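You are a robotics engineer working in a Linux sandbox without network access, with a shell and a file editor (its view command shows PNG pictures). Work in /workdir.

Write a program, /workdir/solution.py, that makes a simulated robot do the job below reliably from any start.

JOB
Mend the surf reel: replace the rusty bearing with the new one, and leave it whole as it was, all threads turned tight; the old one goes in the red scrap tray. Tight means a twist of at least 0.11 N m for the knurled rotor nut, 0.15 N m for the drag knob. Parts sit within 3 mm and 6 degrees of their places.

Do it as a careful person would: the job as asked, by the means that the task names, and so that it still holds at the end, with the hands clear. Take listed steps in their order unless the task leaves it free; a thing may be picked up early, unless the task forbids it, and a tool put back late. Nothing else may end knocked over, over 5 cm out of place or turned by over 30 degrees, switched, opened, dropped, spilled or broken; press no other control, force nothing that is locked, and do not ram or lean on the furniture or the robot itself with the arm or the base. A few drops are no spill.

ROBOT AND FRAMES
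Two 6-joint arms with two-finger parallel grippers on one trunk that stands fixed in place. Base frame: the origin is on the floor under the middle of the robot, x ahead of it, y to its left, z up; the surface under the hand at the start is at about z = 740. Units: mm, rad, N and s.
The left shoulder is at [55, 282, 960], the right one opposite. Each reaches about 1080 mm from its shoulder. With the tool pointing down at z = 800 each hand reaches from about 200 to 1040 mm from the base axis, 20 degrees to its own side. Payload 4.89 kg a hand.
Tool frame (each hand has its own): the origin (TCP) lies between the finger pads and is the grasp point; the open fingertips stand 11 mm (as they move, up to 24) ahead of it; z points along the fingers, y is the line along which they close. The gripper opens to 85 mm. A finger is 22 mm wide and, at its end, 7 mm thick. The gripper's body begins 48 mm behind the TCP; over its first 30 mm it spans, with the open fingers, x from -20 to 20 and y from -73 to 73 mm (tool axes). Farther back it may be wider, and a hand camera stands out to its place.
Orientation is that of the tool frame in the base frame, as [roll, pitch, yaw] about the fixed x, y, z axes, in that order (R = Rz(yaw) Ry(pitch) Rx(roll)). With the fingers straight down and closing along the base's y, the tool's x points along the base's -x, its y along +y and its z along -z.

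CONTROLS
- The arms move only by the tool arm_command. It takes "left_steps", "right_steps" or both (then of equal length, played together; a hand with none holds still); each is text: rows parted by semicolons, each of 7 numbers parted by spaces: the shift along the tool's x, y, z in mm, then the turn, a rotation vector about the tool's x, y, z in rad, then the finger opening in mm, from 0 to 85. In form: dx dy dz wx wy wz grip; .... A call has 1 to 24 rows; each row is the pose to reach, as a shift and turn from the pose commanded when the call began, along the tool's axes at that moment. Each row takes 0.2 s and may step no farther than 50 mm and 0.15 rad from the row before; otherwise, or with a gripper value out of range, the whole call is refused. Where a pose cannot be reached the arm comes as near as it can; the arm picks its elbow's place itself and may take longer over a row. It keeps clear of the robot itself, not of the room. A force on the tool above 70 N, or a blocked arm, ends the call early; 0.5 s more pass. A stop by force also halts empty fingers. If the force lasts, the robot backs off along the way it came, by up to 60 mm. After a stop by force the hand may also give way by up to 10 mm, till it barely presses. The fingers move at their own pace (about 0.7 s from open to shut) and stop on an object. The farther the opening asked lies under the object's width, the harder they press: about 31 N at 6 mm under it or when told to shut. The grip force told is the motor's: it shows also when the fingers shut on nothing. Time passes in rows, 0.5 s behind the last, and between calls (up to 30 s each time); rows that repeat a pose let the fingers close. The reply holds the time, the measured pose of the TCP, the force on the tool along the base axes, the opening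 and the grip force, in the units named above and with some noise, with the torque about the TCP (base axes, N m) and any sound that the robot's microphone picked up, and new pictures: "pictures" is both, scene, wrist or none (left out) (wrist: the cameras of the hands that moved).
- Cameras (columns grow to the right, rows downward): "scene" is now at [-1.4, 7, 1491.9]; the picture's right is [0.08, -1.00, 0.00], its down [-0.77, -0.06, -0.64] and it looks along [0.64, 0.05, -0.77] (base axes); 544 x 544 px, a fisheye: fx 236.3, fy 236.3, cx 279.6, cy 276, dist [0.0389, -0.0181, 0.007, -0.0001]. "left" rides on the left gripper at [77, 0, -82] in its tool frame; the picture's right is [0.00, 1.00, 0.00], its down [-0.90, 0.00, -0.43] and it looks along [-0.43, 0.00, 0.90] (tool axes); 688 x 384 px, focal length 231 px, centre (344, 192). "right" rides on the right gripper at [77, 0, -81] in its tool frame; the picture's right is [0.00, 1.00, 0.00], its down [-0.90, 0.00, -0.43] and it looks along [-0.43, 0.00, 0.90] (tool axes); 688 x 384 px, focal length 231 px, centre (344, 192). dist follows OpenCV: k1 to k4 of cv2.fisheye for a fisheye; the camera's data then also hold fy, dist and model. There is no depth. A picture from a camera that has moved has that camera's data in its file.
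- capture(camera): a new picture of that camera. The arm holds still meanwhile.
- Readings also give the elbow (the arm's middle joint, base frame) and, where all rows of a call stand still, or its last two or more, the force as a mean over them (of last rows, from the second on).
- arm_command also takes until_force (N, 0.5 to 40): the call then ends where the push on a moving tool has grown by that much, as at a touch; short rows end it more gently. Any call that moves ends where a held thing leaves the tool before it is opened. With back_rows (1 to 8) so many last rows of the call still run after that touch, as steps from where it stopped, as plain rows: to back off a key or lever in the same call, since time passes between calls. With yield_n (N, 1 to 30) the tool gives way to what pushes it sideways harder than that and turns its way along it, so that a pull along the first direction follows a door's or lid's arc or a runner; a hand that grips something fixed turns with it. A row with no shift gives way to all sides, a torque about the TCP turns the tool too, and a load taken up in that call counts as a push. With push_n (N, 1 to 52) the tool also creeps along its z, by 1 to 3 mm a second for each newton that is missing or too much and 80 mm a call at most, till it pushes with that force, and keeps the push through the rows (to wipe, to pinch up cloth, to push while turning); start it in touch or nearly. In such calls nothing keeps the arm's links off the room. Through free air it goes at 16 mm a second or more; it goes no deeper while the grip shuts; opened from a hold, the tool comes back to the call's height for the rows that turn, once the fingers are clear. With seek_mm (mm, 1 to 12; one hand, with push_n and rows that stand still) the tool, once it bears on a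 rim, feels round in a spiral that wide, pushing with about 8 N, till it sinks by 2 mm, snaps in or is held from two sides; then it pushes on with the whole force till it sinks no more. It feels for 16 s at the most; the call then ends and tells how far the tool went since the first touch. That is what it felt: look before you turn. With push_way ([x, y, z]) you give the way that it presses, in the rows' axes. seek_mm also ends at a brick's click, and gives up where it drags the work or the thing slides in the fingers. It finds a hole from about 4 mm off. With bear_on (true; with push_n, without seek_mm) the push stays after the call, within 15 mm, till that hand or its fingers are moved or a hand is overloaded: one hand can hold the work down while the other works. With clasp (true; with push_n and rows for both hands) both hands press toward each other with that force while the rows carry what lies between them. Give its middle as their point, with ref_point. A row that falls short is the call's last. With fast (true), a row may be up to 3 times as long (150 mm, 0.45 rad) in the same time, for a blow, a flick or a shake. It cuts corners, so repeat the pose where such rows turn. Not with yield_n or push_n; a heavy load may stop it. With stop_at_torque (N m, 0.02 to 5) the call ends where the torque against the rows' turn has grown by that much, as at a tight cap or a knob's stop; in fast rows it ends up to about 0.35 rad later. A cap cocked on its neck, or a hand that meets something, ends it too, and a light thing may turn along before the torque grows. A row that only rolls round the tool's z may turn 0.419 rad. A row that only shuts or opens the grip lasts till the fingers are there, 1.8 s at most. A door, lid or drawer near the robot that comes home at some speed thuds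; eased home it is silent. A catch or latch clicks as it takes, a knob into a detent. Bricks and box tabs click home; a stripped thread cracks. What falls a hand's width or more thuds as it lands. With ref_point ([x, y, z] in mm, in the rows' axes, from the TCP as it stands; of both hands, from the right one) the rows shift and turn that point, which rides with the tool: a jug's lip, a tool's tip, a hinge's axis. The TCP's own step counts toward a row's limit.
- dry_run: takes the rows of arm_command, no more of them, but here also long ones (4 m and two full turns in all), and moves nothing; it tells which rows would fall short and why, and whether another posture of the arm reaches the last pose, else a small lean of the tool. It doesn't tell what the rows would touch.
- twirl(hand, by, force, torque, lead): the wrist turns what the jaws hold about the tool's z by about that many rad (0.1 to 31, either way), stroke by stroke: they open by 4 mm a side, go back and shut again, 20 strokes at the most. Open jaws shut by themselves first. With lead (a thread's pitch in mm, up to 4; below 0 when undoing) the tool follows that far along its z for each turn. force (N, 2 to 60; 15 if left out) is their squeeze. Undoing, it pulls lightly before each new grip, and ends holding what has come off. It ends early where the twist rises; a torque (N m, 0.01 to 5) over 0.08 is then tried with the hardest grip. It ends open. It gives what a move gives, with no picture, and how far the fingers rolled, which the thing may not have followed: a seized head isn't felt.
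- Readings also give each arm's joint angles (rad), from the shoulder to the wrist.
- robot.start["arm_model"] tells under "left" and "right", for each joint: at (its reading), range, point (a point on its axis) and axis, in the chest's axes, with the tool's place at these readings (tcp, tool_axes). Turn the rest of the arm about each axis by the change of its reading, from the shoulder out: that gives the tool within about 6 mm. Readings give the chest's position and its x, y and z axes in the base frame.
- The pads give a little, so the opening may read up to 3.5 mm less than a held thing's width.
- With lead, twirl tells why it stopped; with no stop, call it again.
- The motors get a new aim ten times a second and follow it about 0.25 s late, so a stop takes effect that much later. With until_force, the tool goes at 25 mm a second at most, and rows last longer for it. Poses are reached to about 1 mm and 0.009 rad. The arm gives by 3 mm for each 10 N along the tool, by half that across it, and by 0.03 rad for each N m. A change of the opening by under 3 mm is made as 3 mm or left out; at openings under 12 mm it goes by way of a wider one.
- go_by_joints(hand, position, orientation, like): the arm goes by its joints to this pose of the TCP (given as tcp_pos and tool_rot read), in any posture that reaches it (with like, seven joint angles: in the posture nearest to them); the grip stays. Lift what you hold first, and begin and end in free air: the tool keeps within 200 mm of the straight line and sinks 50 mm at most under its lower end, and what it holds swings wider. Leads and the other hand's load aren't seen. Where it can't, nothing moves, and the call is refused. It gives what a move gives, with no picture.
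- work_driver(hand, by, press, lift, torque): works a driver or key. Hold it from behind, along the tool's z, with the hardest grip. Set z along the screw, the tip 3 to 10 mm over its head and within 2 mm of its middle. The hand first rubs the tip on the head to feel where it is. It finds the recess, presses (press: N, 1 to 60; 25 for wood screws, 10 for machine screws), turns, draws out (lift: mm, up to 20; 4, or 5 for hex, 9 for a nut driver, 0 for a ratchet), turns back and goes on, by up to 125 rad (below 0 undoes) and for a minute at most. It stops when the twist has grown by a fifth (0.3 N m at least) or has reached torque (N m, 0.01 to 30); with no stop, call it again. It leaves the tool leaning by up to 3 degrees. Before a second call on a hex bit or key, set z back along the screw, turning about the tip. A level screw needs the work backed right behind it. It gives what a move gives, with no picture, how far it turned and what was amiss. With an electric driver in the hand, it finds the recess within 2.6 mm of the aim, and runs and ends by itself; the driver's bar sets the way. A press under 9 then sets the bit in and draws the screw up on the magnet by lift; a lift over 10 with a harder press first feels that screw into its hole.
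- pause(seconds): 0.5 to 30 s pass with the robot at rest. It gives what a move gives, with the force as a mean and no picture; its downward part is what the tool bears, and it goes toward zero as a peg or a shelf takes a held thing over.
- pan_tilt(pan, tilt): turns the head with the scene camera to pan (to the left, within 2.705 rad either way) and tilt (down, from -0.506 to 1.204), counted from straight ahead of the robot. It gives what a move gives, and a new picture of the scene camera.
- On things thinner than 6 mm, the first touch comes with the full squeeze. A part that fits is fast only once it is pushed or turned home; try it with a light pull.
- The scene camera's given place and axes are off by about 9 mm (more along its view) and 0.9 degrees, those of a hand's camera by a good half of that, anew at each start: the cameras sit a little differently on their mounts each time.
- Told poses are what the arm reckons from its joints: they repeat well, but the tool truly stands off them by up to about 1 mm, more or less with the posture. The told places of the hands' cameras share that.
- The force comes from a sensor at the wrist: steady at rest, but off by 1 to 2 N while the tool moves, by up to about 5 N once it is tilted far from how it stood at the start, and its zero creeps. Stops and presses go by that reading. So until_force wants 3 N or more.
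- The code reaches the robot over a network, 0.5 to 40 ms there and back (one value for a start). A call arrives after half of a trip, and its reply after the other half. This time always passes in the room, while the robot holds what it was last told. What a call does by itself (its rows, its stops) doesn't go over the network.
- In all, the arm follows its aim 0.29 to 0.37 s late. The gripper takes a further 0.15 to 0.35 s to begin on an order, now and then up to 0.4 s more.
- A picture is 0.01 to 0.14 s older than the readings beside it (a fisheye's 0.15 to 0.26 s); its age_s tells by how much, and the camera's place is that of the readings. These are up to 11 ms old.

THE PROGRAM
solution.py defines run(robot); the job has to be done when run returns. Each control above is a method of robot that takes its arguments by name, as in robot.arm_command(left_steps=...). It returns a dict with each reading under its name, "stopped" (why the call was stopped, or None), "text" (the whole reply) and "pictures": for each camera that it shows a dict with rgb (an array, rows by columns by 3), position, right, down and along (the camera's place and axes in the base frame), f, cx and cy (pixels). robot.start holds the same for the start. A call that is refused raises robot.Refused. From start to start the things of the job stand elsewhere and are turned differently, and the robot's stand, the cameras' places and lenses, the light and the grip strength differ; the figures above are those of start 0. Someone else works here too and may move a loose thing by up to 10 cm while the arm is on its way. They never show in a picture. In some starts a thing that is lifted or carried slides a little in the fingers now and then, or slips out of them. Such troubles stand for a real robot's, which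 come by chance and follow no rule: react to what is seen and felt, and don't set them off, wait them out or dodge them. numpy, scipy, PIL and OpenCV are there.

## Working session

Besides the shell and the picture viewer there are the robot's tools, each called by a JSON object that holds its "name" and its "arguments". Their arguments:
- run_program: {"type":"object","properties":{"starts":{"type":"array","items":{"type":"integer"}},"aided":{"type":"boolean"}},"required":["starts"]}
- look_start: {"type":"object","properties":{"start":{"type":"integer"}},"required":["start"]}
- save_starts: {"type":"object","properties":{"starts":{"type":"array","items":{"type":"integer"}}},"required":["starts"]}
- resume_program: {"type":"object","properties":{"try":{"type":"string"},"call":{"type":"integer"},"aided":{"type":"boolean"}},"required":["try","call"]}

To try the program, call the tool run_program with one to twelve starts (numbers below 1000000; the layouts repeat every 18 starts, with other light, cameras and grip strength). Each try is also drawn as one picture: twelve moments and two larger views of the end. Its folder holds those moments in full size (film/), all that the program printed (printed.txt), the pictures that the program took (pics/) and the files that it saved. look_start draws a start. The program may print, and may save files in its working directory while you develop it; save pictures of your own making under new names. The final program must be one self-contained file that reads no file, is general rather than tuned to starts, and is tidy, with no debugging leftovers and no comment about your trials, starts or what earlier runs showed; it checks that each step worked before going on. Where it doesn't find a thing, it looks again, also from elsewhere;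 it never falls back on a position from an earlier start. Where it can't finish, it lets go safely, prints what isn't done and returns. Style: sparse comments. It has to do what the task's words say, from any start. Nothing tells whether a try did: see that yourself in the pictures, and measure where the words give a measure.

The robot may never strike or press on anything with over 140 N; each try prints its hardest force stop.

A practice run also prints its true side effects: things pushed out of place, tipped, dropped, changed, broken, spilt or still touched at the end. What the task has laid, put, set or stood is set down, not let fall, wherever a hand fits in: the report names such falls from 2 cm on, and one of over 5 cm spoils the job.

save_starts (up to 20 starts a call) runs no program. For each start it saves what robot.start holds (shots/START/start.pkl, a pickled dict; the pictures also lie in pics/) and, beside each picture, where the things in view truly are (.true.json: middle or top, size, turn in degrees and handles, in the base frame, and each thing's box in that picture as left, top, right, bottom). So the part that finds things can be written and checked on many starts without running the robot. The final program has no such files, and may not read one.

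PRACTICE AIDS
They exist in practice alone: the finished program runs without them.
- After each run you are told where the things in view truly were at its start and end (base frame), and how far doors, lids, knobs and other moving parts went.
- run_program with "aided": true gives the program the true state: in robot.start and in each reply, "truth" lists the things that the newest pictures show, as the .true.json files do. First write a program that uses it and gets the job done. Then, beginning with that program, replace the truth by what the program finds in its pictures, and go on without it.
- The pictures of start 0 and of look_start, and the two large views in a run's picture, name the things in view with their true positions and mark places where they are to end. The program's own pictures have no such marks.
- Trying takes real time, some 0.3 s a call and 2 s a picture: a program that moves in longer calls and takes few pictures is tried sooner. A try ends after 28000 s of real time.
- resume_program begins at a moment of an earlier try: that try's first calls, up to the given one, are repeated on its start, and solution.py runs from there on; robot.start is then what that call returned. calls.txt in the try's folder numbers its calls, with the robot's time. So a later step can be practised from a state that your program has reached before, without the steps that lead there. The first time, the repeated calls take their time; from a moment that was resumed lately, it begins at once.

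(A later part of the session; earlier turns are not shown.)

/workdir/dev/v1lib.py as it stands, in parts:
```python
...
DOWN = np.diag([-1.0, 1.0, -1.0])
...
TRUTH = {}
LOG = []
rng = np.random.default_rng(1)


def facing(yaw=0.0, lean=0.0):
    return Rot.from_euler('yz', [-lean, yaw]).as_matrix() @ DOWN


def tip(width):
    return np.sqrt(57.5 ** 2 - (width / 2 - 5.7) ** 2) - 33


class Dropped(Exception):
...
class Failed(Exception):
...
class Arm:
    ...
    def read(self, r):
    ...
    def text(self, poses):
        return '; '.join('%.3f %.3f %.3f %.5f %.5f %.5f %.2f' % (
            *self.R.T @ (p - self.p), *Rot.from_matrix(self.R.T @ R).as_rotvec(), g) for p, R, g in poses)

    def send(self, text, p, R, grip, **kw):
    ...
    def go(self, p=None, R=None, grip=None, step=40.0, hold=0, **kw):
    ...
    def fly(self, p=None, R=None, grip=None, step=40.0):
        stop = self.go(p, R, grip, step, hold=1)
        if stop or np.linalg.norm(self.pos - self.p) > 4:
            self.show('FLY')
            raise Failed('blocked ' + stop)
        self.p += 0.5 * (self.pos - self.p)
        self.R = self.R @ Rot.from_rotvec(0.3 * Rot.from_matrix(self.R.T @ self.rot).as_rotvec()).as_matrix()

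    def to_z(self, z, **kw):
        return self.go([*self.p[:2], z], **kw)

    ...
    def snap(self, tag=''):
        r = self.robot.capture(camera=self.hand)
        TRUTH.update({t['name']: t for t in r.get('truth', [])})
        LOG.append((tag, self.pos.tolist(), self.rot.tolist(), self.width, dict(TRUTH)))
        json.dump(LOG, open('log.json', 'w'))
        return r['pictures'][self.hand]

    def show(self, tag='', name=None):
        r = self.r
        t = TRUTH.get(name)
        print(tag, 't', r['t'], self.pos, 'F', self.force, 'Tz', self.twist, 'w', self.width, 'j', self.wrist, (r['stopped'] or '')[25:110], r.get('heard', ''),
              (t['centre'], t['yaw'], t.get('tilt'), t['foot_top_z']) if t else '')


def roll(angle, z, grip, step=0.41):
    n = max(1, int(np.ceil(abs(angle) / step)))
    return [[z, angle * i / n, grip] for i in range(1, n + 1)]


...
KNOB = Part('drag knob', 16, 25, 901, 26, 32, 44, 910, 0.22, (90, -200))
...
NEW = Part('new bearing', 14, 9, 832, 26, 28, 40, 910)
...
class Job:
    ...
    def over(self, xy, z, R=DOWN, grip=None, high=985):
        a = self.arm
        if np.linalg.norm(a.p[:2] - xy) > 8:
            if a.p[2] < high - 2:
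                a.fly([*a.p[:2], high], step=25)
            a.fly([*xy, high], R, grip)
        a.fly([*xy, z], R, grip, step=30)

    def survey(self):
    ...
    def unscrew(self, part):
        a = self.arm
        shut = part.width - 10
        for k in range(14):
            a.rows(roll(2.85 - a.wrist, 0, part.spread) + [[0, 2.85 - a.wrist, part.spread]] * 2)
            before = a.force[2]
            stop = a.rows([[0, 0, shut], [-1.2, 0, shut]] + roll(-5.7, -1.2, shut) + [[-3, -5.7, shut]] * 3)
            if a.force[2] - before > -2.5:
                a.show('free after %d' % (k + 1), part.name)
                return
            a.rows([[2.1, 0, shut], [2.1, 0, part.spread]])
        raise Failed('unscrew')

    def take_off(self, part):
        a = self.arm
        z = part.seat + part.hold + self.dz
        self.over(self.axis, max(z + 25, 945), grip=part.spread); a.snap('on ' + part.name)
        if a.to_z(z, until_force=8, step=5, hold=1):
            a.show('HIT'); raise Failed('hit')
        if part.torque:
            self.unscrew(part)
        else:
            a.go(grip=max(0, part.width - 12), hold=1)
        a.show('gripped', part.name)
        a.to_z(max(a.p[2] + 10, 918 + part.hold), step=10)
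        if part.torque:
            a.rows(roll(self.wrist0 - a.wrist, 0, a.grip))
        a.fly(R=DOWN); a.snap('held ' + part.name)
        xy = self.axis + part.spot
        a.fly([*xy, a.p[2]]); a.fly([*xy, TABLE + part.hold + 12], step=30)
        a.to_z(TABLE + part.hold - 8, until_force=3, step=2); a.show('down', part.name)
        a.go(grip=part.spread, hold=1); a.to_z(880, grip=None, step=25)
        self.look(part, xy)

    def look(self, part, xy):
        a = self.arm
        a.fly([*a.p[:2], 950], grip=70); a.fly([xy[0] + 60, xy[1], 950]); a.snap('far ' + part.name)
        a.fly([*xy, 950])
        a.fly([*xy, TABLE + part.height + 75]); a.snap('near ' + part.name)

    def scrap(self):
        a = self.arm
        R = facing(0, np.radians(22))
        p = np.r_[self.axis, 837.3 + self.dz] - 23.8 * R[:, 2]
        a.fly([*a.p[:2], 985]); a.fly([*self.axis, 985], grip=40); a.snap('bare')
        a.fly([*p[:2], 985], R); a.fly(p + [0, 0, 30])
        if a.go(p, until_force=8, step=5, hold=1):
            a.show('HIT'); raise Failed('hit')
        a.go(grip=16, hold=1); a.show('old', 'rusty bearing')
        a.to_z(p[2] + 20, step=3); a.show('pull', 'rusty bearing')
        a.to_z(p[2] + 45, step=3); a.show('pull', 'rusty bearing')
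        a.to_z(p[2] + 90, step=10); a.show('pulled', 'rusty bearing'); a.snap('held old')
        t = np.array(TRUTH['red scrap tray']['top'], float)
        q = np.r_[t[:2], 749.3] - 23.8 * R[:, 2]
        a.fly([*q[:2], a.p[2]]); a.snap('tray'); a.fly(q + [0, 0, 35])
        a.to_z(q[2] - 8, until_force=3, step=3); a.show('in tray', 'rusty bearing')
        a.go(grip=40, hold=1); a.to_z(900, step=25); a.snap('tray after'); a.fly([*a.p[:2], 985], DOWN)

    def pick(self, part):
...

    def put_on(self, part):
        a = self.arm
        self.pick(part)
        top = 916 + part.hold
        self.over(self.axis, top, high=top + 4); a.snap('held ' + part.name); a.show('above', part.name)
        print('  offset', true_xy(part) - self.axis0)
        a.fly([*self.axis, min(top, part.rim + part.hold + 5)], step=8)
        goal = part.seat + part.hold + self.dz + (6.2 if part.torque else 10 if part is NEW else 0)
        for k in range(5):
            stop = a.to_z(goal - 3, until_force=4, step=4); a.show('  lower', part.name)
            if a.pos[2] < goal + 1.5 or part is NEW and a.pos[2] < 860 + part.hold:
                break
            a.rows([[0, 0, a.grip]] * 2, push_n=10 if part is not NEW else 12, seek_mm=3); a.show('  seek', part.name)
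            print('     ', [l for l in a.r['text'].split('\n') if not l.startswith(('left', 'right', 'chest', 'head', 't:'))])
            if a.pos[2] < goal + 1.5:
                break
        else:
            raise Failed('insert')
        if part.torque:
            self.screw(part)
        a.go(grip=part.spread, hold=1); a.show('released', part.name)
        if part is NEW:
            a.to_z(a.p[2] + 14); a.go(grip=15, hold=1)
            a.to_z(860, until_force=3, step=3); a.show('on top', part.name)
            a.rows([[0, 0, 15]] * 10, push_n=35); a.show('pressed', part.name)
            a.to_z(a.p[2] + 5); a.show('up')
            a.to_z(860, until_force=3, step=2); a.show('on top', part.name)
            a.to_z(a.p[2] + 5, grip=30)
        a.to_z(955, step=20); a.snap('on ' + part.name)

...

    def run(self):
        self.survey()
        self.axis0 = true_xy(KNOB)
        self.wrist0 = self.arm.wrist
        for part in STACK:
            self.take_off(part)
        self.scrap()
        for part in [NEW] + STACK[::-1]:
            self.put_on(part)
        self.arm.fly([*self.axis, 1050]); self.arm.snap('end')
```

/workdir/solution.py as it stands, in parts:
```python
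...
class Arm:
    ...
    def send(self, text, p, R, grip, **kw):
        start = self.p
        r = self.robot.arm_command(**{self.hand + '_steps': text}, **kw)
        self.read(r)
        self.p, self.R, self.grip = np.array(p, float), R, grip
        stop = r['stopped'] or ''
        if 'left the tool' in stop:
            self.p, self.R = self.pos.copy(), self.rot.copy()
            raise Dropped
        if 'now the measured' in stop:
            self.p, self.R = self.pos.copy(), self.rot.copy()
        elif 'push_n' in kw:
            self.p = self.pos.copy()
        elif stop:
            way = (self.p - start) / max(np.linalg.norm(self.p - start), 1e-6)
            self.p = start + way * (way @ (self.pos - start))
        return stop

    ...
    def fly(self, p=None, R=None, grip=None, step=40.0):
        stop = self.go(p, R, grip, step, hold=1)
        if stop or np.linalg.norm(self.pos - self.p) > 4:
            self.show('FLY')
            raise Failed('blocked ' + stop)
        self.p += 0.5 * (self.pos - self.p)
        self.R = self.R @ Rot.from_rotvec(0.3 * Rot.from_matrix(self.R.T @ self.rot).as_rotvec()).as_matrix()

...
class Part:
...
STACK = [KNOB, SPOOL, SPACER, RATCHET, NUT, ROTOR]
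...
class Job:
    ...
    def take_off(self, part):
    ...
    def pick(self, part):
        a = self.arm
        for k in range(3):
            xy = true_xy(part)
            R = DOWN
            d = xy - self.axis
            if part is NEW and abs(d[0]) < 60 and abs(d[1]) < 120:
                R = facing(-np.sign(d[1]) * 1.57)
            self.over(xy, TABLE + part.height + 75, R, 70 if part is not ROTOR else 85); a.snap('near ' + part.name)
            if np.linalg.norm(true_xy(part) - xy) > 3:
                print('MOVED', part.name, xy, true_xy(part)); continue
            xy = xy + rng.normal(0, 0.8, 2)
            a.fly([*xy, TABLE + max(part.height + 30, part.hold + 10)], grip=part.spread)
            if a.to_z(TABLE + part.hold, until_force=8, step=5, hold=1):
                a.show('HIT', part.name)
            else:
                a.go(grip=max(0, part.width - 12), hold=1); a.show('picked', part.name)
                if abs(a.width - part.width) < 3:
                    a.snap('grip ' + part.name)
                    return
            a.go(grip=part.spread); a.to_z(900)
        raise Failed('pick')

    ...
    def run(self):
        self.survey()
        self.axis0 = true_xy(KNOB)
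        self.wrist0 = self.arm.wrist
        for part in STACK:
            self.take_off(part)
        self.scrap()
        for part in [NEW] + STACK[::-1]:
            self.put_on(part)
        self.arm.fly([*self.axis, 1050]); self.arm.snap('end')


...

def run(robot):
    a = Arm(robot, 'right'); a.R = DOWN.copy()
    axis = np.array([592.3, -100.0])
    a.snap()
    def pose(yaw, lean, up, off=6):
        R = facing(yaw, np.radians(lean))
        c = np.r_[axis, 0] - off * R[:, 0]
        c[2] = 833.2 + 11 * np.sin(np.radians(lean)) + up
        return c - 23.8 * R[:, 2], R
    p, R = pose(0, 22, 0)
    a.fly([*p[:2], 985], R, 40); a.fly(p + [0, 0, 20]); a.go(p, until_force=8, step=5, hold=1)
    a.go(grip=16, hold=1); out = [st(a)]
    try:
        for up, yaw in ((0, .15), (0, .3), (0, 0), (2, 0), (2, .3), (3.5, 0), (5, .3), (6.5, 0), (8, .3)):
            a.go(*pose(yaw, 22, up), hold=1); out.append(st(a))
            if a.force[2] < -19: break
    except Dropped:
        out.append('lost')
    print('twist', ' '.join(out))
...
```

{"name": "resume_program", "arguments": {"try": "016_start10", "call": 189, "aided": true}}

```text
start 10: the program ran to its end; ended at 412 s after 46 calls; force stops 0; side effects: none; picture: runs/018_start10/film.png
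truly, at the start (base frame, mm): new bearing middle [495.0, -51.0, 744.0], turned 170.0 degrees; rotor middle [600.0, -100.0, 866.0], turned -90.0 degrees; reel spool middle [592.0, -100.0, 879.0], turned -90.0 degrees; drag knob middle [592.0, -100.0, 913.0], turned -90.0 degrees; red scrap tray top [594.0, 75.0, 744.0], turned -146.0 degrees; scrap tray middle [594.0, 75.0, 752.0], turned -146.0 degrees
truly, at the end (base frame, mm): new bearing middle [495.0, -51.0, 744.0], turned 170.0 degrees; rotor middle [469.0, -169.0, 777.0], turned -90.0 degrees; click ratchet middle [520.0, -260.0, 743.0], turned -89.0 degrees; spool spacer middle [520.0, -330.0, 743.0], turned -89.0 degrees; reel spool middle [592.0, -315.0, 762.0], turned -89.0 degrees; knurled rotor nut middle [450.0, -270.0, 747.0], turned -153.0 degrees; drag knob middle [683.0, -299.0, 752.0], turned -148.0 degrees; rusty bearing middle [592.0, -100.0, 840.0], turned -74.0 degrees; red scrap tray top [594.0, 75.0, 744.0], turned -146.0 degrees; leaflet middle [808.0, -44.0, 883.0], turned -91.0 degrees; scrap tray middle [594.0, 75.0, 752.0], turned -146.0 degrees
twist [z859.6 F1 T-0.07 foot832 yaw-90] [z859.5 F1 T-0.17 foot832 yaw-82] [z859.5 F1 T-0.18 foot832 yaw-73] [z859.5 F1 T0.09 foot832 yaw-90] [z859.5 F-5 T0.05 foot832 yaw-90] [z859.9 F-3 T-0.15 foot832 yaw-73] [z860.2 F-8 T0.05 foot833 yaw-90] [z861.0 F-9 T-0.12 foot833 yaw-73] [z861.6 F-11 T0.04 foot834 yaw-90] [z863.1 F-13 T-0.14 foot835 yaw-73]
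[[ 0.   -1.    0.  ]
 [-0.03 -0.   -1.  ]
 [ 1.   -0.   -0.03]]
[[ 0.    1.    0.  ]
 [ 0.03 -0.    1.  ]
 [ 1.    0.   -0.03]]
level t 376.7 [ 593.  -160.2  984.4] F [-0.9  3.7  1.2] Tz -0.19 w 44.8 j 0.138   
level 0  42.3 [z848.0 F2 T-0.28 foot835 yaw-73] [z848.0 F-3 T-0.06 foot835 yaw-73] [z848.0 F-10 T-0.11 foot835 yaw-73] [z848.1 F-16 T-0.20 foot835 yaw-73] [z848.9 F-20 T-0.07 foot835 yaw-73] [z850.9 F-20 T-0.11 foot835 yaw-74] [z851.3 F-20 T-0.10 foot835 yaw-74] [z853.1 F-19 T-0.10 foot835 yaw-74]
level 10  38.5 [z847.7 F2 T-0.14 foot835 yaw-74] [z847.7 F-3 T-0.08 foot835 yaw-74] [z847.7 F-9 T-0.09 foot835 yaw-74] [z847.7 F-15 T-0.11 foot835 yaw-74] [z848.3 F-16 T-0.08 foot835 yaw-74] [z850.1 F-18 T-0.09 foot835 yaw-74] [z851.0 F-18 T-0.13 foot835 yaw-74] [z852.0 F-17 T-0.10 foot835 yaw-74]
```

```bash
cd /workdir; python - <<'E'
s=open('dev/v1lib.py').read()
s=s.replace("rng = np.random.default_rng(1)","""rng = np.random.default_rng(1)
import builtins
_f = open('log.txt', 'w')
def print(*a):
    builtins.print(*a, file=_f, flush=True)
np.set_printoptions(suppress=True, precision=2)
def short(s):
    s = s or ''
    for k, v in (('changed by as much', 'TOUCH'), ('torque grew', 'TORQ'), ('sank and bears', 'SANK'), ('left the tool', 'LOST')):
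        if k in s: return v
    return s[25:130]""")
s=s.replace("(r['stopped'] or '')[25:110]","short(r['stopped'])").replace("'w', self.width, 'j'","'w', self.width, 'gf', r[self.hand + '_grasp_force'], 'j'")
# unscrew with guarded lift
s=s.replace("""            if a.force[2] - before > -2.5:
                a.show('free after %d' % (k + 1), part.name)
                return
""","""            print('   pull', round(a.force[2] - before, 1), a.width)
            if a.force[2] - before > -2.5:
                z = a.p[2]
                if not a.to_z(z + 8, until_force=6, step=1.5):
                    a.show('free after %d' % (k + 1), part.name)
                    return
                a.show('not free', part.name); a.to_z(z)
""")
s=s.replace("""        p = np.r_[self.axis, 837.3 + self.dz] - 23.8 * R[:, 2]
""","""        def pose(yaw, up):
            R = facing(yaw, np.radians(22))
            c = np.r_[self.axis, 0] - 5 * R[:, 0]
            c[2] = 837.3 + self.dz + up
            return c - 23.8 * R[:, 2], R
        p, R = pose(0, 0)
""")
s=s.replace("""        a.to_z(p[2] + 20, step=3); a.show('pull', 'rusty bearing')
        a.to_z(p[2] + 45, step=3); a.show('pull', 'rusty bearing')
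""","""        up = 0
        for k in range(7):
            poses = []
            for i in (1, 2, 3, 4, 3, 2, 1, 0, -1, -2, -3, -4, -3, -2, -1, 0):
                up += 0.33
                poses.append((*pose(0.135 * i, up), a.grip))
            a.send(a.text(poses), *poses[-1]); a.show('pull %.1f' % up, 'rusty bearing')
""")
s=s.replace("q = np.r_[t[:2], 749.3] - 23.8 * R[:, 2]","q = np.r_[t[:2], 749.3] - 23.8 * R[:, 2] + [4.6, 0, 0]")
i=s.index("    def put_on"); j=s.index("    def run(self)")
s=s[:i]+'''    def gauge(self):
        a = self.arm
        c = a.p.copy()
        for k in (0, 1):
            e = np.eye(3)[k]; ends = []
            for sgn in (1, -1):
                a.go(c + sgn * 4 * e, until_force=3, step=1.0); ends.append(a.pos[k])
            c[k] = np.mean(ends); a.go(c); print('     gauge', k, np.array(ends) - self.axis[k])
        return c

    def twist_in(self, push=14):
        a = self.arm
        a.rows(roll(1.2, 0, a.grip, 0.3) + [[0, 1.2 - 0.3 * i, a.grip] for i in range(1, 9)] + [[0, -1.2 + 0.3 * i, a.grip] for i in range(1, 5)], push_n=push)

    def trials(self):
        a = self.arm; part = NEW
        spot = self.axis + [-110, 90] if np.linalg.norm(np.array(TRUTH['red scrap tray']['top'][:2]) - self.axis - [-110, 90]) > 110 else self.axis + [-140, 20]
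        self.pick(part)
        for k in range(9):
            self.over(spot, 780, high=945 if k else 900); a.to_z(755, until_force=3, step=3); a.go(grip=40); a.to_z(766.0, hold=1); a.go(grip=16)
            off = rng.normal(0, 1, 2) * [0.7, 0.35]
            self.over(self.axis + off, 945, high=945); a.fly([*a.p[:2], 902], step=10)
            mode = k % 3
            a.to_z(891)
            if mode == 2:
                self.gauge()
            a.to_z(882, until_force=4, step=2); z0 = a.pos[2]; xy0 = a.pos[:2] - self.axis
            if mode == 1:
                a.rows([[0, 0, a.grip]] * 2, push_n=25, seek_mm=1.5)
            else:
                self.twist_in()
            t = TRUTH[part.name]
            print('TRIAL', mode, 'off', off, 'at', xy0, 'z0 %.1f sank %.1f' % (z0, z0 - a.pos[2]), 'end', a.pos[:2] - self.axis, 'foot', t['foot_top_z'], 'tilt', t['tilt'], 'F', a.force, short(a.r['stopped']))
            if t['foot_top_z'][0] < 861:
                a.go(grip=40); a.go([*self.axis, max(865, t['foot_top_z'][0] + 25)], DOWN, hold=1); a.go(grip=16)
            while a.pos[2] < 892:
                rows = [[-0.8 * (i + 1), 0.4 * j, a.grip] for i, j in enumerate((1, 2, 3, 2, 1, 0, -1, -2, -3, -2, -1, 0))]
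                a.rows(rows)
            a.fly([*a.p[:2], 945], step=15)
        self.over(spot, 780, high=945); a.to_z(755, until_force=3, step=3); a.go(grip=40); a.to_z(900)

    def put_on(self, part):
        a = self.arm
        self.pick(part)
        top = 916 + part.hold
        self.over(self.axis, top, high=top + 4); a.snap('held ' + part.name); a.show('above', part.name)
        if part is KNOB:
            a.go(R=facing(self.knob_yaw)); a.show('turned', part.name)
        a.fly([*self.axis, min(top, part.rim + part.hold + 5)], step=8)
        goal = part.seat + part.hold + self.dz + (6.2 if part.torque else 10 if part is NEW else 0)
        for k in range(5):
            stop = a.to_z(goal - 3, until_force=4, step=4); a.show('  lower', part.name)
            if a.pos[2] < goal + 1.5:
                break
            if part is NEW and a.pos[2] < 864 + part.hold:
                if k: a.to_z(891); self.gauge(); a.to_z(882, until_force=4, step=2)
                self.twist_in(); a.show('  twisted', part.name)
                if a.pos[2] < 859 + part.hold: break
                continue
            a.rows([[0, 0, a.grip]] * 2, push_n=10, seek_mm=3); a.show('  seek', part.name)
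            if a.pos[2] < goal + 1.5:
                break
        else:
            raise Failed('insert')
        if part.torque:
            self.screw(part)
        a.go(grip=part.spread, hold=1); a.show('released', part.name)
        if part is NEW:
            a.go([*self.axis, a.p[2] + 14]); a.go(grip=15, hold=1)
            a.to_z(860, until_force=3, step=3); a.show('on top', part.name)
            a.rows([[0, 0, 15]] * 14, push_n=45); a.show('pressed', part.name)
            a.to_z(a.p[2] + 5); a.show('up')
            a.to_z(860, until_force=3, step=2); a.show('on top', part.name)
            a.to_z(a.p[2] + 5, grip=30)
        a.to_z(955, step=20); a.snap('on ' + part.name)

    def screw(self, part):
        a = self.arm
        shut = part.width - 10
        z = part.seat + part.hold + self.dz
        total = 0
        for k in range(12):
            a.go(grip=part.spread)
            a.go([*self.axis, max(z, z + 5.7 - total / 6.28)])
            a.rows(roll(-2.85 - a.wrist, 0, part.spread))
            w0 = a.wrist
            if total < 26:
                stop = a.rows([[0, 0, shut]] + roll(5.7, 1.3, shut), stop_at_torque=0.08)
            else:
                a.go(grip=shut)
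                stop = a.rows(roll(5.7, 1.3, shut, 0.24), stop_at_torque=0.08)
            total += a.wrist - w0
            a.show('  stroke %d %.2f' % (k, total), part.name)
            if stop:
                a.go(grip=part.spread)
                a.rows(roll(self.wrist0 - 0.5 - a.wrist, 0, part.spread)); a.go(hold=1); a.show('  zero', part.name)
                bias = a.twist
                a.go(grip=shut, hold=1)
                log = []
                for i in range(14):
                    a.rows([[0, 0.08, shut]] * 2); total += 0.08
                    log.append('%.2f/%d' % (a.twist - bias, TRUTH[part.name]['yaw']))
                    if a.twist - bias >= part.torque: break
                print('  snug', ' '.join(log), 'total %.2f' % total)
                if a.twist - bias >= part.torque: break
        else:
            raise Failed('screw')
        a.go(grip=part.spread); a.go(R=DOWN)

'''+s[j:]
s=s.replace("        self.scrap()\n","        self.scrap()\n        self.trials()\n").replace("        self.survey()\n","        global rng\n        seed = int(self.arm.pos.sum() * 10); rng = np.random.default_rng(seed); self.knob_yaw = rng.uniform(-1, 1)\n        self.survey()\n")
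s=s.replace("        self.look(part, xy)\n","")
s+='''def run(robot):
    job = Job(robot)
    try:
        job.run()
        builtins.print('done')
    except (Dropped, Failed) as e:
        job.arm.show('END %r' % e); builtins.print('END', repr(e))
        robot.pause(seconds=1)
        job.arm.go(grip=85); job.arm.to_z(1050); job.arm.snap('fail')
    print({n: (t.get('centre'), t['yaw'], t.get('tilt')) for n, t in TRUTH.items() if 'peg' not in n})
'''
open('dev/v2.py','w').write(s)
E
python -m py_compile dev/v2.py && cp dev/v2.py solution.py
```

```text
(no output)
```

{"name": "run_program", "arguments": {"starts": [1,3,5,6,7,10,11,12,15,16], "aided": true}}

```text
start 1: the program ran to its end; ended at 288 s after 139 calls; force stops 0; side effects: none; picture: runs/019_start1/film.png
truly, at the start (base frame, mm): new bearing middle [516.0, -63.0, 744.0], turned -121.0 degrees; rotor middle [600.0, -100.0, 866.0], turned -90.0 degrees; reel spool middle [592.0, -100.0, 879.0], turned -90.0 degrees; drag knob middle [592.0, -100.0, 913.0], turned -90.0 degrees; red scrap tray top [546.0, 137.0, 744.0], turned 74.0 degrees; scrap tray middle [546.0, 137.0, 752.0], turned 74.0 degrees
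truly, at the end (base frame, mm): new bearing middle [516.0, -63.0, 744.0], turned -121.0 degrees; rotor middle [600.0, -100.0, 866.0], turned -90.0 degrees; click ratchet middle [520.0, -260.0, 743.0], turned -70.0 degrees; spool spacer middle [519.0, -330.0, 743.0], turned -89.0 degrees; reel spool middle [591.0, -314.0, 762.0], turned -89.0 degrees; knurled rotor nut middle [499.0, -172.0, 747.0], turned -171.0 degrees; drag knob middle [682.0, -299.0, 752.0], turned -147.0 degrees; red scrap tray top [546.0, 137.0, 744.0], turned 74.0 degrees
END Dropped()

start 3: the program ran to its end; ended at 378 s after 184 calls; force stops 0; side effects: none; picture: runs/019_start3/film.png
truly, at the start (base frame, mm): new bearing middle [698.0, 196.0, 744.0], turned -127.0 degrees; rotor middle [700.0, -100.0, 866.0], turned -90.0 degrees; reel spool middle [692.0, -100.0, 879.0], turned -90.0 degrees; drag knob middle [692.0, -100.0, 913.0], turned -90.0 degrees; red scrap tray top [687.0, 86.0, 744.0], turned 150.0 degrees; locking peg middle [505.0, 508.0, 750.0], turned 0.0 degrees; locking peg middle [605.0, 508.0, 750.0], turned 0.0 degrees; scrap tray middle [687.0, 86.0, 752.0], turned 150.0 degrees; wing nut middle [420.0, 508.0, 750.0], turned 0.0 degrees
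truly, at the end (base frame, mm): new bearing middle [698.0, 196.0, 744.0], turned -127.0 degrees; rotor middle [567.0, -170.0, 777.0], turned -90.0 degrees; click ratchet middle [620.0, -259.0, 743.0], turned -89.0 degrees; reel spool middle [691.0, -315.0, 762.0], turned -90.0 degrees; drag knob middle [782.0, -300.0, 752.0], turned -144.0 degrees; rusty bearing middle [687.0, 86.0, 748.0], turned -88.0 degrees; red scrap tray top [687.0, 86.0, 744.0], turned 150.0 degrees; scrap tray middle [687.0, 86.0, 752.0], turned 150.0 degrees; leaflet middle [916.0, 5.0, 883.0], turned -90.0 degrees; locking peg middle [605.0, 508.0, 750.0], turned 0.0 degrees; locking peg middle [505.0, 508.0, 750.0], turned 0.0 degrees
END Failed('blocked ')

start 5: the program ran to its end; ended at 380 s after 189 calls; force stops 0; side effects: none; picture: runs/019_start5/film.png
truly, at the start (base frame, mm): new bearing middle [503.0, 33.0, 744.0], turned -65.0 degrees; rotor middle [650.0, -100.0, 866.0], turned -90.0 degrees; reel spool middle [642.0, -100.0, 879.0], turned -90.0 degrees; drag knob middle [642.0, -100.0, 913.0], turned -90.0 degrees; red scrap tray top [688.0, 44.0, 744.0], turned 120.0 degrees; scrap tray middle [688.0, 44.0, 752.0], turned 120.0 degrees
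truly, at the end (base frame, mm): new bearing middle [504.0, 34.0, 744.0], turned -85.0 degrees; rotor middle [518.0, -170.0, 777.0], turned -90.0 degrees; click ratchet middle [570.0, -260.0, 743.0], turned -89.0 degrees; spool spacer middle [571.0, -330.0, 743.0], turned -89.0 degrees; reel spool middle [643.0, -315.0, 762.0], turned -89.0 degrees; knurled rotor nut middle [501.0, -270.0, 747.0], turned -146.0 degrees; drag knob middle [733.0, -300.0, 752.0], turned -145.0 degrees; rusty bearing middle [688.0, 44.0, 748.0], turned -90.0 degrees; red scrap tray top [688.0, 44.0, 744.0], turned 120.0 degrees; scrap tray middle [688.0, 44.0, 752.0], turned 120.0 degrees; leaflet middle [870.0, -9.0, 883.0], turned -91.0 degrees
END Dropped()

start 6: the program ran to its end; ended at 423 s after 209 calls; force stops 0; side effects: none; picture: runs/019_start6/film.png
truly, at the start (base frame, mm): new bearing middle [478.0, -41.0, 744.0], turned -110.0 degrees; rotor middle [600.0, -100.0, 866.0], turned -90.0 degrees; reel spool middle [592.0, -100.0, 879.0], turned -90.0 degrees; drag knob middle [592.0, -100.0, 913.0], turned -90.0 degrees; red scrap tray top [487.0, 102.0, 744.0], turned -60.0 degrees
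truly, at the end (base frame, mm): new bearing middle [592.0, -99.0, 862.0], turned -110.0 degrees; rotor middle [469.0, -170.0, 777.0], turned -90.0 degrees; click ratchet middle [520.0, -260.0, 743.0], turned -89.0 degrees; spool spacer middle [520.0, -330.0, 743.0], turned -74.0 degrees; reel spool middle [592.0, -315.0, 762.0], turned -85.0 degrees; knurled rotor nut middle [451.0, -270.0, 747.0], turned -148.0 degrees; drag knob middle [683.0, -300.0, 752.0], turned -147.0 degrees; rusty bearing middle [487.0, 101.0, 748.0], turned -104.0 degrees; red scrap tray top [487.0, 102.0, 744.0], turned -60.0 degrees; leaflet middle [819.0, -13.0, 883.0], turned -89.0 degrees; scrap tray middle [487.0, 102.0, 752.0], turned -60.0 degrees
END Failed('blocked ')

start 7: the program ran to its end; ended at 403 s after 208 calls; force stops 0; side effects: none; picture: runs/019_start7/film.png
truly, at the start (base frame, mm): new bearing middle [519.0, 97.0, 744.0], turned 99.0 degrees; rotor middle [600.0, -100.0, 866.0], turned -90.0 degrees; reel spool middle [592.0, -100.0, 879.0], turned -90.0 degrees; drag knob middle [592.0, -100.0, 913.0], turned -90.0 degrees; red scrap tray top [640.0, 41.0, 744.0], turned 93.0 degrees
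truly, at the end (base frame, mm): new bearing middle [592.0, -99.0, 863.0], turned 104.0 degrees; rotor middle [468.0, -170.0, 777.0], turned -90.0 degrees; click ratchet middle [520.0, -260.0, 743.0], turned -89.0 degrees; spool spacer middle [520.0, -330.0, 743.0], turned -89.0 degrees; reel spool middle [593.0, -315.0, 762.0], turned -89.0 degrees; knurled rotor nut middle [452.0, -270.0, 747.0], turned -152.0 degrees; drag knob middle [682.0, -299.0, 752.0], turned -151.0 degrees; rusty bearing middle [640.0, 41.0, 748.0], turned -90.0 degrees; red scrap tray top [640.0, 41.0, 744.0], turned 93.0 degrees; leaflet middle [818.0, 5.0, 883.0], turned -89.0 degrees; scrap tray middle [640.0, 41.0, 752.0], turned 93.0 degrees
END Failed('blocked ')

start 10: the program ran to its end; ended at 361 s after 174 calls; force stops 0; side effects: none; picture: runs/019_start10/film.png
truly, at the start (base frame, mm): new bearing middle [495.0, -51.0, 744.0], turned 170.0 degrees; rotor middle [600.0, -100.0, 866.0], turned -90.0 degrees; reel spool middle [592.0, -100.0, 879.0], turned -90.0 degrees; drag knob middle [592.0, -100.0, 913.0], turned -90.0 degrees; red scrap tray top [594.0, 75.0, 744.0], turned -146.0 degrees; scrap tray middle [594.0, 75.0, 752.0], turned -146.0 degrees
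truly, at the end (base frame, mm): new bearing middle [495.0, -51.0, 744.0], turned 170.0 degrees; rotor middle [469.0, -170.0, 777.0], turned -90.0 degrees; click ratchet middle [521.0, -260.0, 743.0], turned -89.0 degrees; spool spacer middle [521.0, -330.0, 743.0], turned -89.0 degrees; reel spool middle [592.0, -315.0, 762.0], turned -89.0 degrees; drag knob middle [683.0, -300.0, 752.0], turned -147.0 degrees; rusty bearing middle [593.0, -100.0, 869.0], turned -90.0 degrees; red scrap tray top [594.0, 75.0, 744.0], turned -146.0 degrees; leaflet middle [808.0, -44.0, 883.0], turned -91.0 degrees; scrap tray middle [594.0, 75.0, 752.0], turned -146.0 degrees
END Dropped()

start 11: the program ran to its end; ended at 418 s after 209 calls; force stops 0; side effects: none; picture: runs/019_start11/film.png
truly, at the start (base frame, mm): new bearing middle [734.0, -36.0, 744.0], turned 158.0 degrees; rotor middle [700.0, -200.0, 866.0], turned -90.0 degrees; reel spool middle [692.0, -200.0, 879.0], turned -90.0 degrees; drag knob middle [692.0, -200.0, 913.0], turned -90.0 degrees; red scrap tray top [616.0, -44.0, 744.0], turned 61.0 degrees
truly, at the end (base frame, mm): new bearing middle [692.0, -200.0, 857.0], turned 171.0 degrees; rotor middle [569.0, -274.0, 777.0], turned -90.0 degrees; click ratchet middle [620.0, -360.0, 743.0], turned -89.0 degrees; spool spacer middle [620.0, -430.0, 743.0], turned -89.0 degrees; reel spool middle [692.0, -415.0, 762.0], turned -89.0 degrees; knurled rotor nut middle [551.0, -370.0, 747.0], turned -136.0 degrees; drag knob middle [782.0, -400.0, 752.0], turned -135.0 degrees; rusty bearing middle [615.0, -44.0, 748.0], turned -92.0 degrees; red scrap tray top [616.0, -44.0, 744.0], turned 61.0 degrees; leaflet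 middle [919.0, -92.0, 883.0], turned -92.0 degrees; scrap tray middle [616.0, -44.0, 752.0], turned 61.0 degrees
END Failed('blocked ')

start 12: the program ran to its end; ended at 353 s after 172 calls; force stops 0; side effects: none; picture: runs/019_start12/film.png
truly, at the start (base frame, mm): new bearing middle [537.0, 9.0, 744.0], turned -140.0 degrees; rotor middle [600.0, -100.0, 866.0], turned -90.0 degrees; reel spool middle [592.0, -100.0, 879.0], turned -90.0 degrees; drag knob middle [592.0, -100.0, 913.0], turned -90.0 degrees; red scrap tray top [492.0, 162.0, 744.0], turned -153.0 degrees; scrap tray middle [492.0, 162.0, 752.0], turned -153.0 degrees
truly, at the end (base frame, mm): new bearing middle [537.0, 9.0, 744.0], turned -140.0 degrees; rotor middle [469.0, -170.0, 777.0], turned -90.0 degrees; reel spool middle [591.0, -315.0, 762.0], turned -89.0 degrees; knurled rotor nut middle [451.0, -271.0, 747.0], turned -155.0 degrees; drag knob middle [682.0, -300.0, 752.0], turned -146.0 degrees; rusty bearing middle [593.0, -101.0, 870.0], turned -91.0 degrees; red scrap tray top [492.0, 162.0, 744.0], turned -153.0 degrees; leaflet middle [803.0, 7.0, 883.0], turned -85.0 degrees; scrap tray middle [492.0, 162.0, 752.0], turned -153.0 degrees
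END Dropped()

start 15: the program ran to its end; ended at 423 s after 208 calls; force stops 0; side effects: none; picture: runs/019_start15/film.png
truly, at the start (base frame, mm): new bearing middle [654.0, -140.0, 744.0], turned 147.0 degrees; rotor middle [650.0, -50.0, 866.0], turned -90.0 degrees; reel spool middle [642.0, -50.0, 879.0], turned -90.0 degrees; drag knob middle [642.0, -50.0, 913.0], turned -90.0 degrees; red scrap tray top [584.0, 196.0, 744.0], turned -49.0 degrees; scrap tray middle [584.0, 196.0, 752.0], turned -49.0 degrees
truly, at the end (base frame, mm): new bearing middle [642.0, -49.0, 864.0], turned 38.0 degrees; rotor middle [519.0, -120.0, 777.0], turned -90.0 degrees; click ratchet middle [569.0, -210.0, 743.0], turned -89.0 degrees; spool spacer middle [569.0, -279.0, 743.0], turned -89.0 degrees; reel spool middle [642.0, -264.0, 762.0], turned -89.0 degrees; knurled rotor nut middle [501.0, -220.0, 747.0], turned -155.0 degrees; drag knob middle [732.0, -250.0, 752.0], turned -150.0 degrees; rusty bearing middle [584.0, 197.0, 748.0], turned -77.0 degrees; red scrap tray top [584.0, 196.0, 744.0], turned -49.0 degrees; leaflet middle [869.0, 11.0, 883.0], turned -90.0 degrees; scrap tray middle [584.0, 196.0, 752.0], turned -49.0 degrees
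END Failed('blocked ')

start 16: the program ran to its end; ended at 408 s after 208 calls; force stops 0; side effects: none; picture: runs/019_start16/film.png
truly, at the start (base frame, mm): new bearing middle [502.0, -62.0, 744.0], turned -158.0 degrees; rotor middle [600.0, -100.0, 866.0], turned -90.0 degrees; reel spool middle [592.0, -100.0, 879.0], turned -90.0 degrees; drag knob middle [592.0, -100.0, 913.0], turned -90.0 degrees; red scrap tray top [509.0, 128.0, 744.0], turned 76.0 degrees; scrap tray middle [509.0, 128.0, 752.0], turned 76.0 degrees; leaflet middle [809.0, 30.0, 883.0], turned -90.0 degrees
truly, at the end (base frame, mm): new bearing middle [591.0, -100.0, 864.0], turned -171.0 degrees; rotor middle [469.0, -171.0, 777.0], turned -90.0 degrees; click ratchet middle [520.0, -260.0, 743.0], turned -89.0 degrees; spool spacer middle [519.0, -330.0, 743.0], turned -89.0 degrees; reel spool middle [591.0, -315.0, 762.0], turned -89.0 degrees; knurled rotor nut middle [450.0, -270.0, 747.0], turned -155.0 degrees; drag knob middle [682.0, -300.0, 752.0], turned -146.0 degrees; rusty bearing middle [510.0, 128.0, 748.0], turned -90.0 degrees; red scrap tray top [509.0, 128.0, 744.0], turned 76.0 degrees; leaflet middle [809.0, 30.0, 883.0], turned -90.0 degrees; scrap tray middle [509.0, 128.0, 752.0], turned 76.0 degrees
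END Failed('blocked ')
```

```bash
cd /workdir; for s in 10 12 15; do echo == $s; sed -n '/^old/,$p' runs/019_start$s/log.txt | grep -v "^{" | cut -c1-175 | sed 's/ j -\?[0-9.]*//'; done; for s in 1 5 6 7 11 16; do echo == $s; grep -B1 -A1 -E "TRIAL|^END" runs/019_start$s/log.txt | grep -v "^{" | cut -c1-185| sed 's/ j -\?[0-9.]*//'; done
```

```text
== 10
old t 327.8 [587.8 -99.9 859.5] F [0.78 1.65 1.17] Tz -0.01 w 28.1 gf 42.9   ([592.0, -100.0, 837.0], -90.0, 0, [832.0, 841.0])
pull 5.3 t 331.7 [ 588.2 -100.2  861.4] F [-0.7  1.8 -8.7] Tz -0.17 w 28.1 gf 43.7   ([592.0, -100.0, 839.0], -90.0, 0, [834.0, 843.0])
pull 10.6 t 335.5 [ 588.5 -100.   866.6] F [-1.5  2.3 -8.9] Tz -0.19 w 28.1 gf 42.8   ([592.0, -100.0, 844.0], -90.0, 0, [839.0, 848.0])
pull 15.8 t 339.4 [ 588.4 -100.   872. ] F [ -1.4   2.5 -11. ] Tz -0.21 w 28.1 gf 42.8   ([592.0, -100.0, 849.0], -90.0, 0, [844.0, 854.0])
pull 21.1 t 343.2 [ 588.3 -100.1  877.3] F [-1.6  1.6 -9.4] Tz -0.16 w 28.1 gf 42.8   ([592.0, -100.0, 854.0], -90.0, 0, [850.0, 859.0])
pull 26.4 t 347.1 [ 588.5 -100.2  882.7] F [-0.7  1.8 -9.2] Tz -0.16 w 28.1 gf 42.9   ([592.0, -100.0, 860.0], -90.0, 0, [855.0, 864.0])
pull 31.7 t 351.0 [ 588. -100.  889.] F [-1.2  1.  -6.5] Tz -0.15 w 28.1 gf 42.8   ([592.0, -100.0, 866.0], -90.0, 0, [861.0, 871.0])
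pull 37.0 t 354.9 [ 588.6 -100.2  892.9] F [ -1.3   1.4 -11.8] Tz -0.15 w 28.1 gf 42.3   ([592.0, -100.0, 870.0], -90.0, 1, [865.0, 874.0])
END Dropped() t 356.1 [588.  -99.9 922.3] F [0.8 0.4 0. ] Tz -0.05 w 16.3 gf 0.0 LOST  
== 12
old t 320.6 [ 587.7 -100.   859. ] F [ 0.65 -0.03  1.5 ] Tz 0.02 w 28.0 gf 35.3   ([592.0, -100.0, 837.0], -90.0, 0, [832.0, 841.0])
pull 5.3 t 324.4 [ 588.3 -100.2  861.7] F [-1.1  0.4 -8.1] Tz -0.08 w 28.0 gf 35.9   ([592.0, -100.0, 839.0], -90.0, 0, [834.0, 844.0])
pull 10.6 t 328.3 [588.1 -99.9 866.7] F [-0.6  2.  -9.5] Tz -0.07 w 28.0 gf 36.1   ([592.0, -100.0, 844.0], -90.0, 0, [839.0, 848.0])
pull 15.8 t 332.1 [588.2 -99.8 871.7] F [-2.2  1.2 -9.6] Tz -0.12 w 28.0 gf 35.6   ([592.0, -100.0, 849.0], -90.0, 0, [845.0, 854.0])
pull 21.1 t 335.9 [ 588.4 -100.   877.2] F [-1.7  1.3 -9.9] Tz -0.11 w 28.0 gf 35.2   ([592.0, -100.0, 854.0], -90.0, 0, [850.0, 859.0])
pull 26.4 t 339.7 [ 588.5 -100.   882.7] F [-2.   1.4 -8.6] Tz -0.12 w 28.0 gf 35.5   ([592.0, -100.0, 860.0], -89.0, 0, [855.0, 864.0])
pull 31.7 t 343.6 [ 588.3 -100.2  888.9] F [ 1.2  0.9 -5.7] Tz -0.08 w 28.0 gf 36.0   ([592.0, -100.0, 866.0], -89.0, 1, [861.0, 871.0])
pull 37.0 t 347.4 [ 588.5 -100.1  893.2] F [-1.6  0.8 -9.6] Tz -0.07 w 28.0 gf 35.8   ([592.0, -100.0, 870.0], -89.0, 0, [865.0, 875.0])
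END Dropped() t 348.4 [ 587.5 -100.1  923.9] F [ 0.5 -0.7  1.2] Tz 0.02 w 16.5 gf 0.1 LOST  
== 15
old t 329.4 [638.1 -49.9 859.7] F [ 0.59 -0.3   0.04] Tz 0.03 w 28.1 gf 38.4   ([642.0, -50.0, 837.0], -90.0, 0, [832.0, 841.0])
pull 5.3 t 333.5 [638.4 -50.  862. ] F [-1.9  0.7 -9.9] Tz -0.05 w 28.1 gf 39.1   ([642.0, -50.0, 839.0], -90.0, 0, [834.0, 844.0])
pull 10.6 t 337.3 [638.6 -50.  867. ] F [-2.1  0.9 -9.4] Tz -0.11 w 28.1 gf 38.7   ([642.0, -50.0, 844.0], -90.0, 0, [839.0, 848.0])
pull 15.8 t 341.2 [638.7 -50.  872.1] F [-2.4  0.7 -9.2] Tz -0.11 w 28.1 gf 38.9   ([642.0, -50.0, 849.0], -90.0, 0, [845.0, 854.0])
pull 21.1 t 345.1 [638.3 -50.1 877.6] F [ -1.8   0.7 -10.9] Tz -0.07 w 28.1 gf 38.4   ([642.0, -50.0, 854.0], -90.0, 0, [850.0, 859.0])
pull 26.4 t 349.0 [638.5 -50.2 882.7] F [-2.1  2.  -9.3] Tz -0.1 w 28.1 gf 38.7   ([642.0, -50.0, 860.0], -90.0, 0, [855.0, 864.0])
pull 31.7 t 352.9 [638.3 -50.  889.1] F [-1.6  0.5 -7.4] Tz -0.09 w 28.1 gf 38.5   ([642.0, -50.0, 866.0], -90.0, 0, [862.0, 871.0])
pull 37.0 t 356.7 [638.6 -50.2 892.9] F [ -1.7   1.2 -11.9] Tz -0.1 w 28.1 gf 38.7   ([642.0, -50.0, 870.0], -90.0, 0, [865.0, 874.0])
pulled t 358.6 [638.8 -49.9 949. ] F [ 1.  -0.2 -0.9] Tz 0.0 w 28.1 gf 38.7   ([643.0, -50.0, 926.0], -90.0, 1, [921.0, 930.0])
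in tray t 366.1 [580.  196.5 772.7] F [ 0.3 -0.6  1.1] Tz 0.03 w 27.3 gf 38.8 TOUCH  ([584.0, 197.0, 749.0], -78.0, 1, [744.0, 754.0])
picked t 380.8 [ 654.2 -140.8  766.7] F [0.08 0.26 0.68] Tz 0.0 w 28.1 gf 38.9   ([654.0, -140.0, 745.0], 147.0, 0, [740.0, 749.0])
TRIAL 0 off [ 0.79 -0.13] at [0.9 0. ] z0 894.8 sank 9.4 end [0.7 0.1] foot [859.0, 869.0] tilt 1 F [-1.3 -1.  11.2] 
FLY t 418.7 [642.7 -49.9 939.8] F [ 0.1  0.4 -0.5] Tz -0.01 w 27.3 gf 37.7   
END Failed('blocked ') t 418.7 [642.7 -49.9 939.8] F [ 0.1  0.4 -0.5] Tz -0.01 w 27.3 gf 37.7   
== 1
gripped t 276.8 [592.2 -99.  901.4] F [ 0.   0.7 -0.6] Tz 0.0 w 24.8 gf 37.6   ([592.0, -100.0, 878.0], 27.0, 0, [870.0, 885.0])
END Dropped() t 283.5 [ 460.5 -255.6  949. ] F [0.3 0.3 0.2] Tz 0.0 w 14.8 gf 0.0 LOST thud 
== 5
picked t 373.4 [503.2  32.9 765.9] F [-0.66  0.06  0.11] Tz 0.0 w 28.1 gf 39.9   ([503.0, 33.0, 745.0], -65.0, 0, [740.0, 749.0])
END Dropped() t 374.7 [503.1  32.8 849.8] F [-0.7  0.5 -1.1] Tz 0.0 w 15.5 gf 0.0 LOST  
== 6
picked t 379.4 [478.8 -41.2 766.1] F [0.46 0.52 0.13] Tz 0.01 w 27.1 gf 44.1   ([478.0, -41.0, 745.0], -108.0, 1, [740.0, 749.0])
TRIAL 0 off [0.1  0.35] at [0.3 0.8] z0 888.5 sank 10.4 end [0.8 0.2] foot [852.0, 861.0] tilt 0 F [ 0.7 -1.1  9.2] 
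FLY t 418.9 [591.2 -99.3 941.1] F [ 0.4  0.8 -0.5] Tz -0.01 w 27.1 gf 42.5   
END Failed('blocked ') t 418.9 [591.2 -99.3 941.1] F [ 0.4  0.8 -0.5] Tz -0.01 w 27.1 gf 42.5   
== 7
picked t 364.3 [518.9  99.2 766.3] F [ 0.94 -0.33  0.77] Tz -0.01 w 27.5 gf 38.1   ([519.0, 99.0, 745.0], 100.0, 0, [740.0, 749.0])
TRIAL 0 off [0.8  0.58] at [1.2 0.5] z0 888.4 sank 9.6 end [1.1 0.4] foot [852.0, 863.0] tilt 3 F [-3.  -4.3 11.3] 
FLY t 398.9 [591.6 -99.6 940.3] F [ 0.9 -0.7  0.1] Tz -0.03 w 26.9 gf 37.0   
END Failed('blocked ') t 398.9 [591.6 -99.6 940.3] F [ 0.9 -0.7  0.1] Tz -0.03 w 26.9 gf 37.0   
== 11
picked t 374.3 [734.4 -36.3 765.9] F [-0.2  -0.27  0.72] Tz 0.03 w 27.6 gf 37.6   ([734.0, -36.0, 745.0], 158.0, 0, [740.0, 749.0])
TRIAL 0 off [-0.34 -0.02] at [-0.6  0.5] z0 887.7 sank 16.0 end [0.  0.1] foot [846.0, 855.0] tilt 0 F [-1.6 -1.1  8. ] 
FLY t 413.5 [ 691.5 -199.8  940.8] F [ 0.1 -0.4 -0.4] Tz 0.03 w 27.1 gf 37.8   
END Failed('blocked ') t 413.5 [ 691.5 -199.8  940.8] F [ 0.1 -0.4 -0.4] Tz 0.03 w 27.1 gf 37.8   
== 16
picked t 369.5 [503.4 -61.9 765.9] F [-0.23 -0.55  0.69] Tz 0.01 w 27.5 gf 34.9   ([501.0, -62.0, 745.0], -158.0, 0, [740.0, 749.0])
TRIAL 0 off [-0.37  0.38] at [0.4 0.6] z0 893.6 sank 11.8 end [0.9 0.2] foot [854.0, 869.0] tilt 10 F [ 1.3 -1.5 11.6] 
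FLY t 404.2 [590.4 -99.7 940.5] F [-0.6 -0.4 -0.2] Tz -0.02 w 27.2 gf 33.5   
END Failed('blocked ') t 404.2 [590.4 -99.7 940.5] F [-0.6 -0.4 -0.2] Tz -0.02 w 27.2 gf 33.5   
```

```bash
cd /workdir; python - <<'E'
s=open('dev/v2.py').read()
s=s.replace("for k in range(7):\n            poses","for k in range(9):\n            poses")
s=s.replace("""        elif 'push_n' in kw:
            self.p = self.pos.copy()""","""        elif 'push_n' in kw:
            self.p[2] = self.pos[2] - 0.3 * self.force[2]""")
s=s.replace("""        if stop or np.linalg.norm(self.pos - self.p) > 4:""","""        if not stop and 1.5 < np.linalg.norm(self.pos - self.p) < 12:
            print('   resync', self.pos - self.p)
            goal, self.p = self.p, self.pos.copy()
            stop = self.go(goal, hold=1)
        if stop or np.linalg.norm(self.pos - self.p) > 4:""")
s=s.replace("for k in range(9):\n            self.over(spot","for k in range(3):\n            self.over(spot")
s=s.replace("mode = k % 3","mode = 0").replace("while a.pos[2] < 892:","while a.pos[2] < 900:")
s=s.replace("""            a.to_z(891)
            if mode == 2:
                self.gauge()
            a.to_z(882, until_force=4, step=2); z0""","""            a.to_z(882, until_force=4, step=2)
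            if a.pos[2] > 891:
                a.rows([[0, 0, a.grip]] * 2, push_n=10, seek_mm=3); a.show('  seek', part.name)
            z0""")
s=s.replace("""        for part in STACK:
            self.take_off(part)
        self.scrap()
        self.trials()
        for part in [NEW] + STACK[::-1]:
            self.put_on(part)
""","""        def attempt(f, part, again):
            for k in range(3):
                try:
                    return f()
                except Dropped:
                    a = self.arm; a.show('DROP', part.name); self.robot.pause(seconds=1)
                    a.go(grip=85); a.fly([*a.p[:2], 1030]); a.fly(R=DOWN); a.snap('drop ' + part.name); a.show('LIES', part.name)
                    if TRUTH[part.name]['tilt'] > 10: raise Failed('tilted')
                    if not again and TRUTH[part.name]['foot_top_z'][0] < 750: return
        for part in STACK:
            attempt(lambda: self.take_off(part), part, False)
        attempt(self.scrap, Part('rusty bearing', 0, 0, 0, 0, 0, 0, 0), False)
        attempt(self.trials, NEW, False)
        for part in [NEW] + STACK[::-1]:
            attempt(lambda: self.put_on(part), part, True)
""")
open('dev/v2.py','w').write(s)
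E
python -m py_compile dev/v2.py && cp dev/v2.py solution.py
```

```text
(no output)
```

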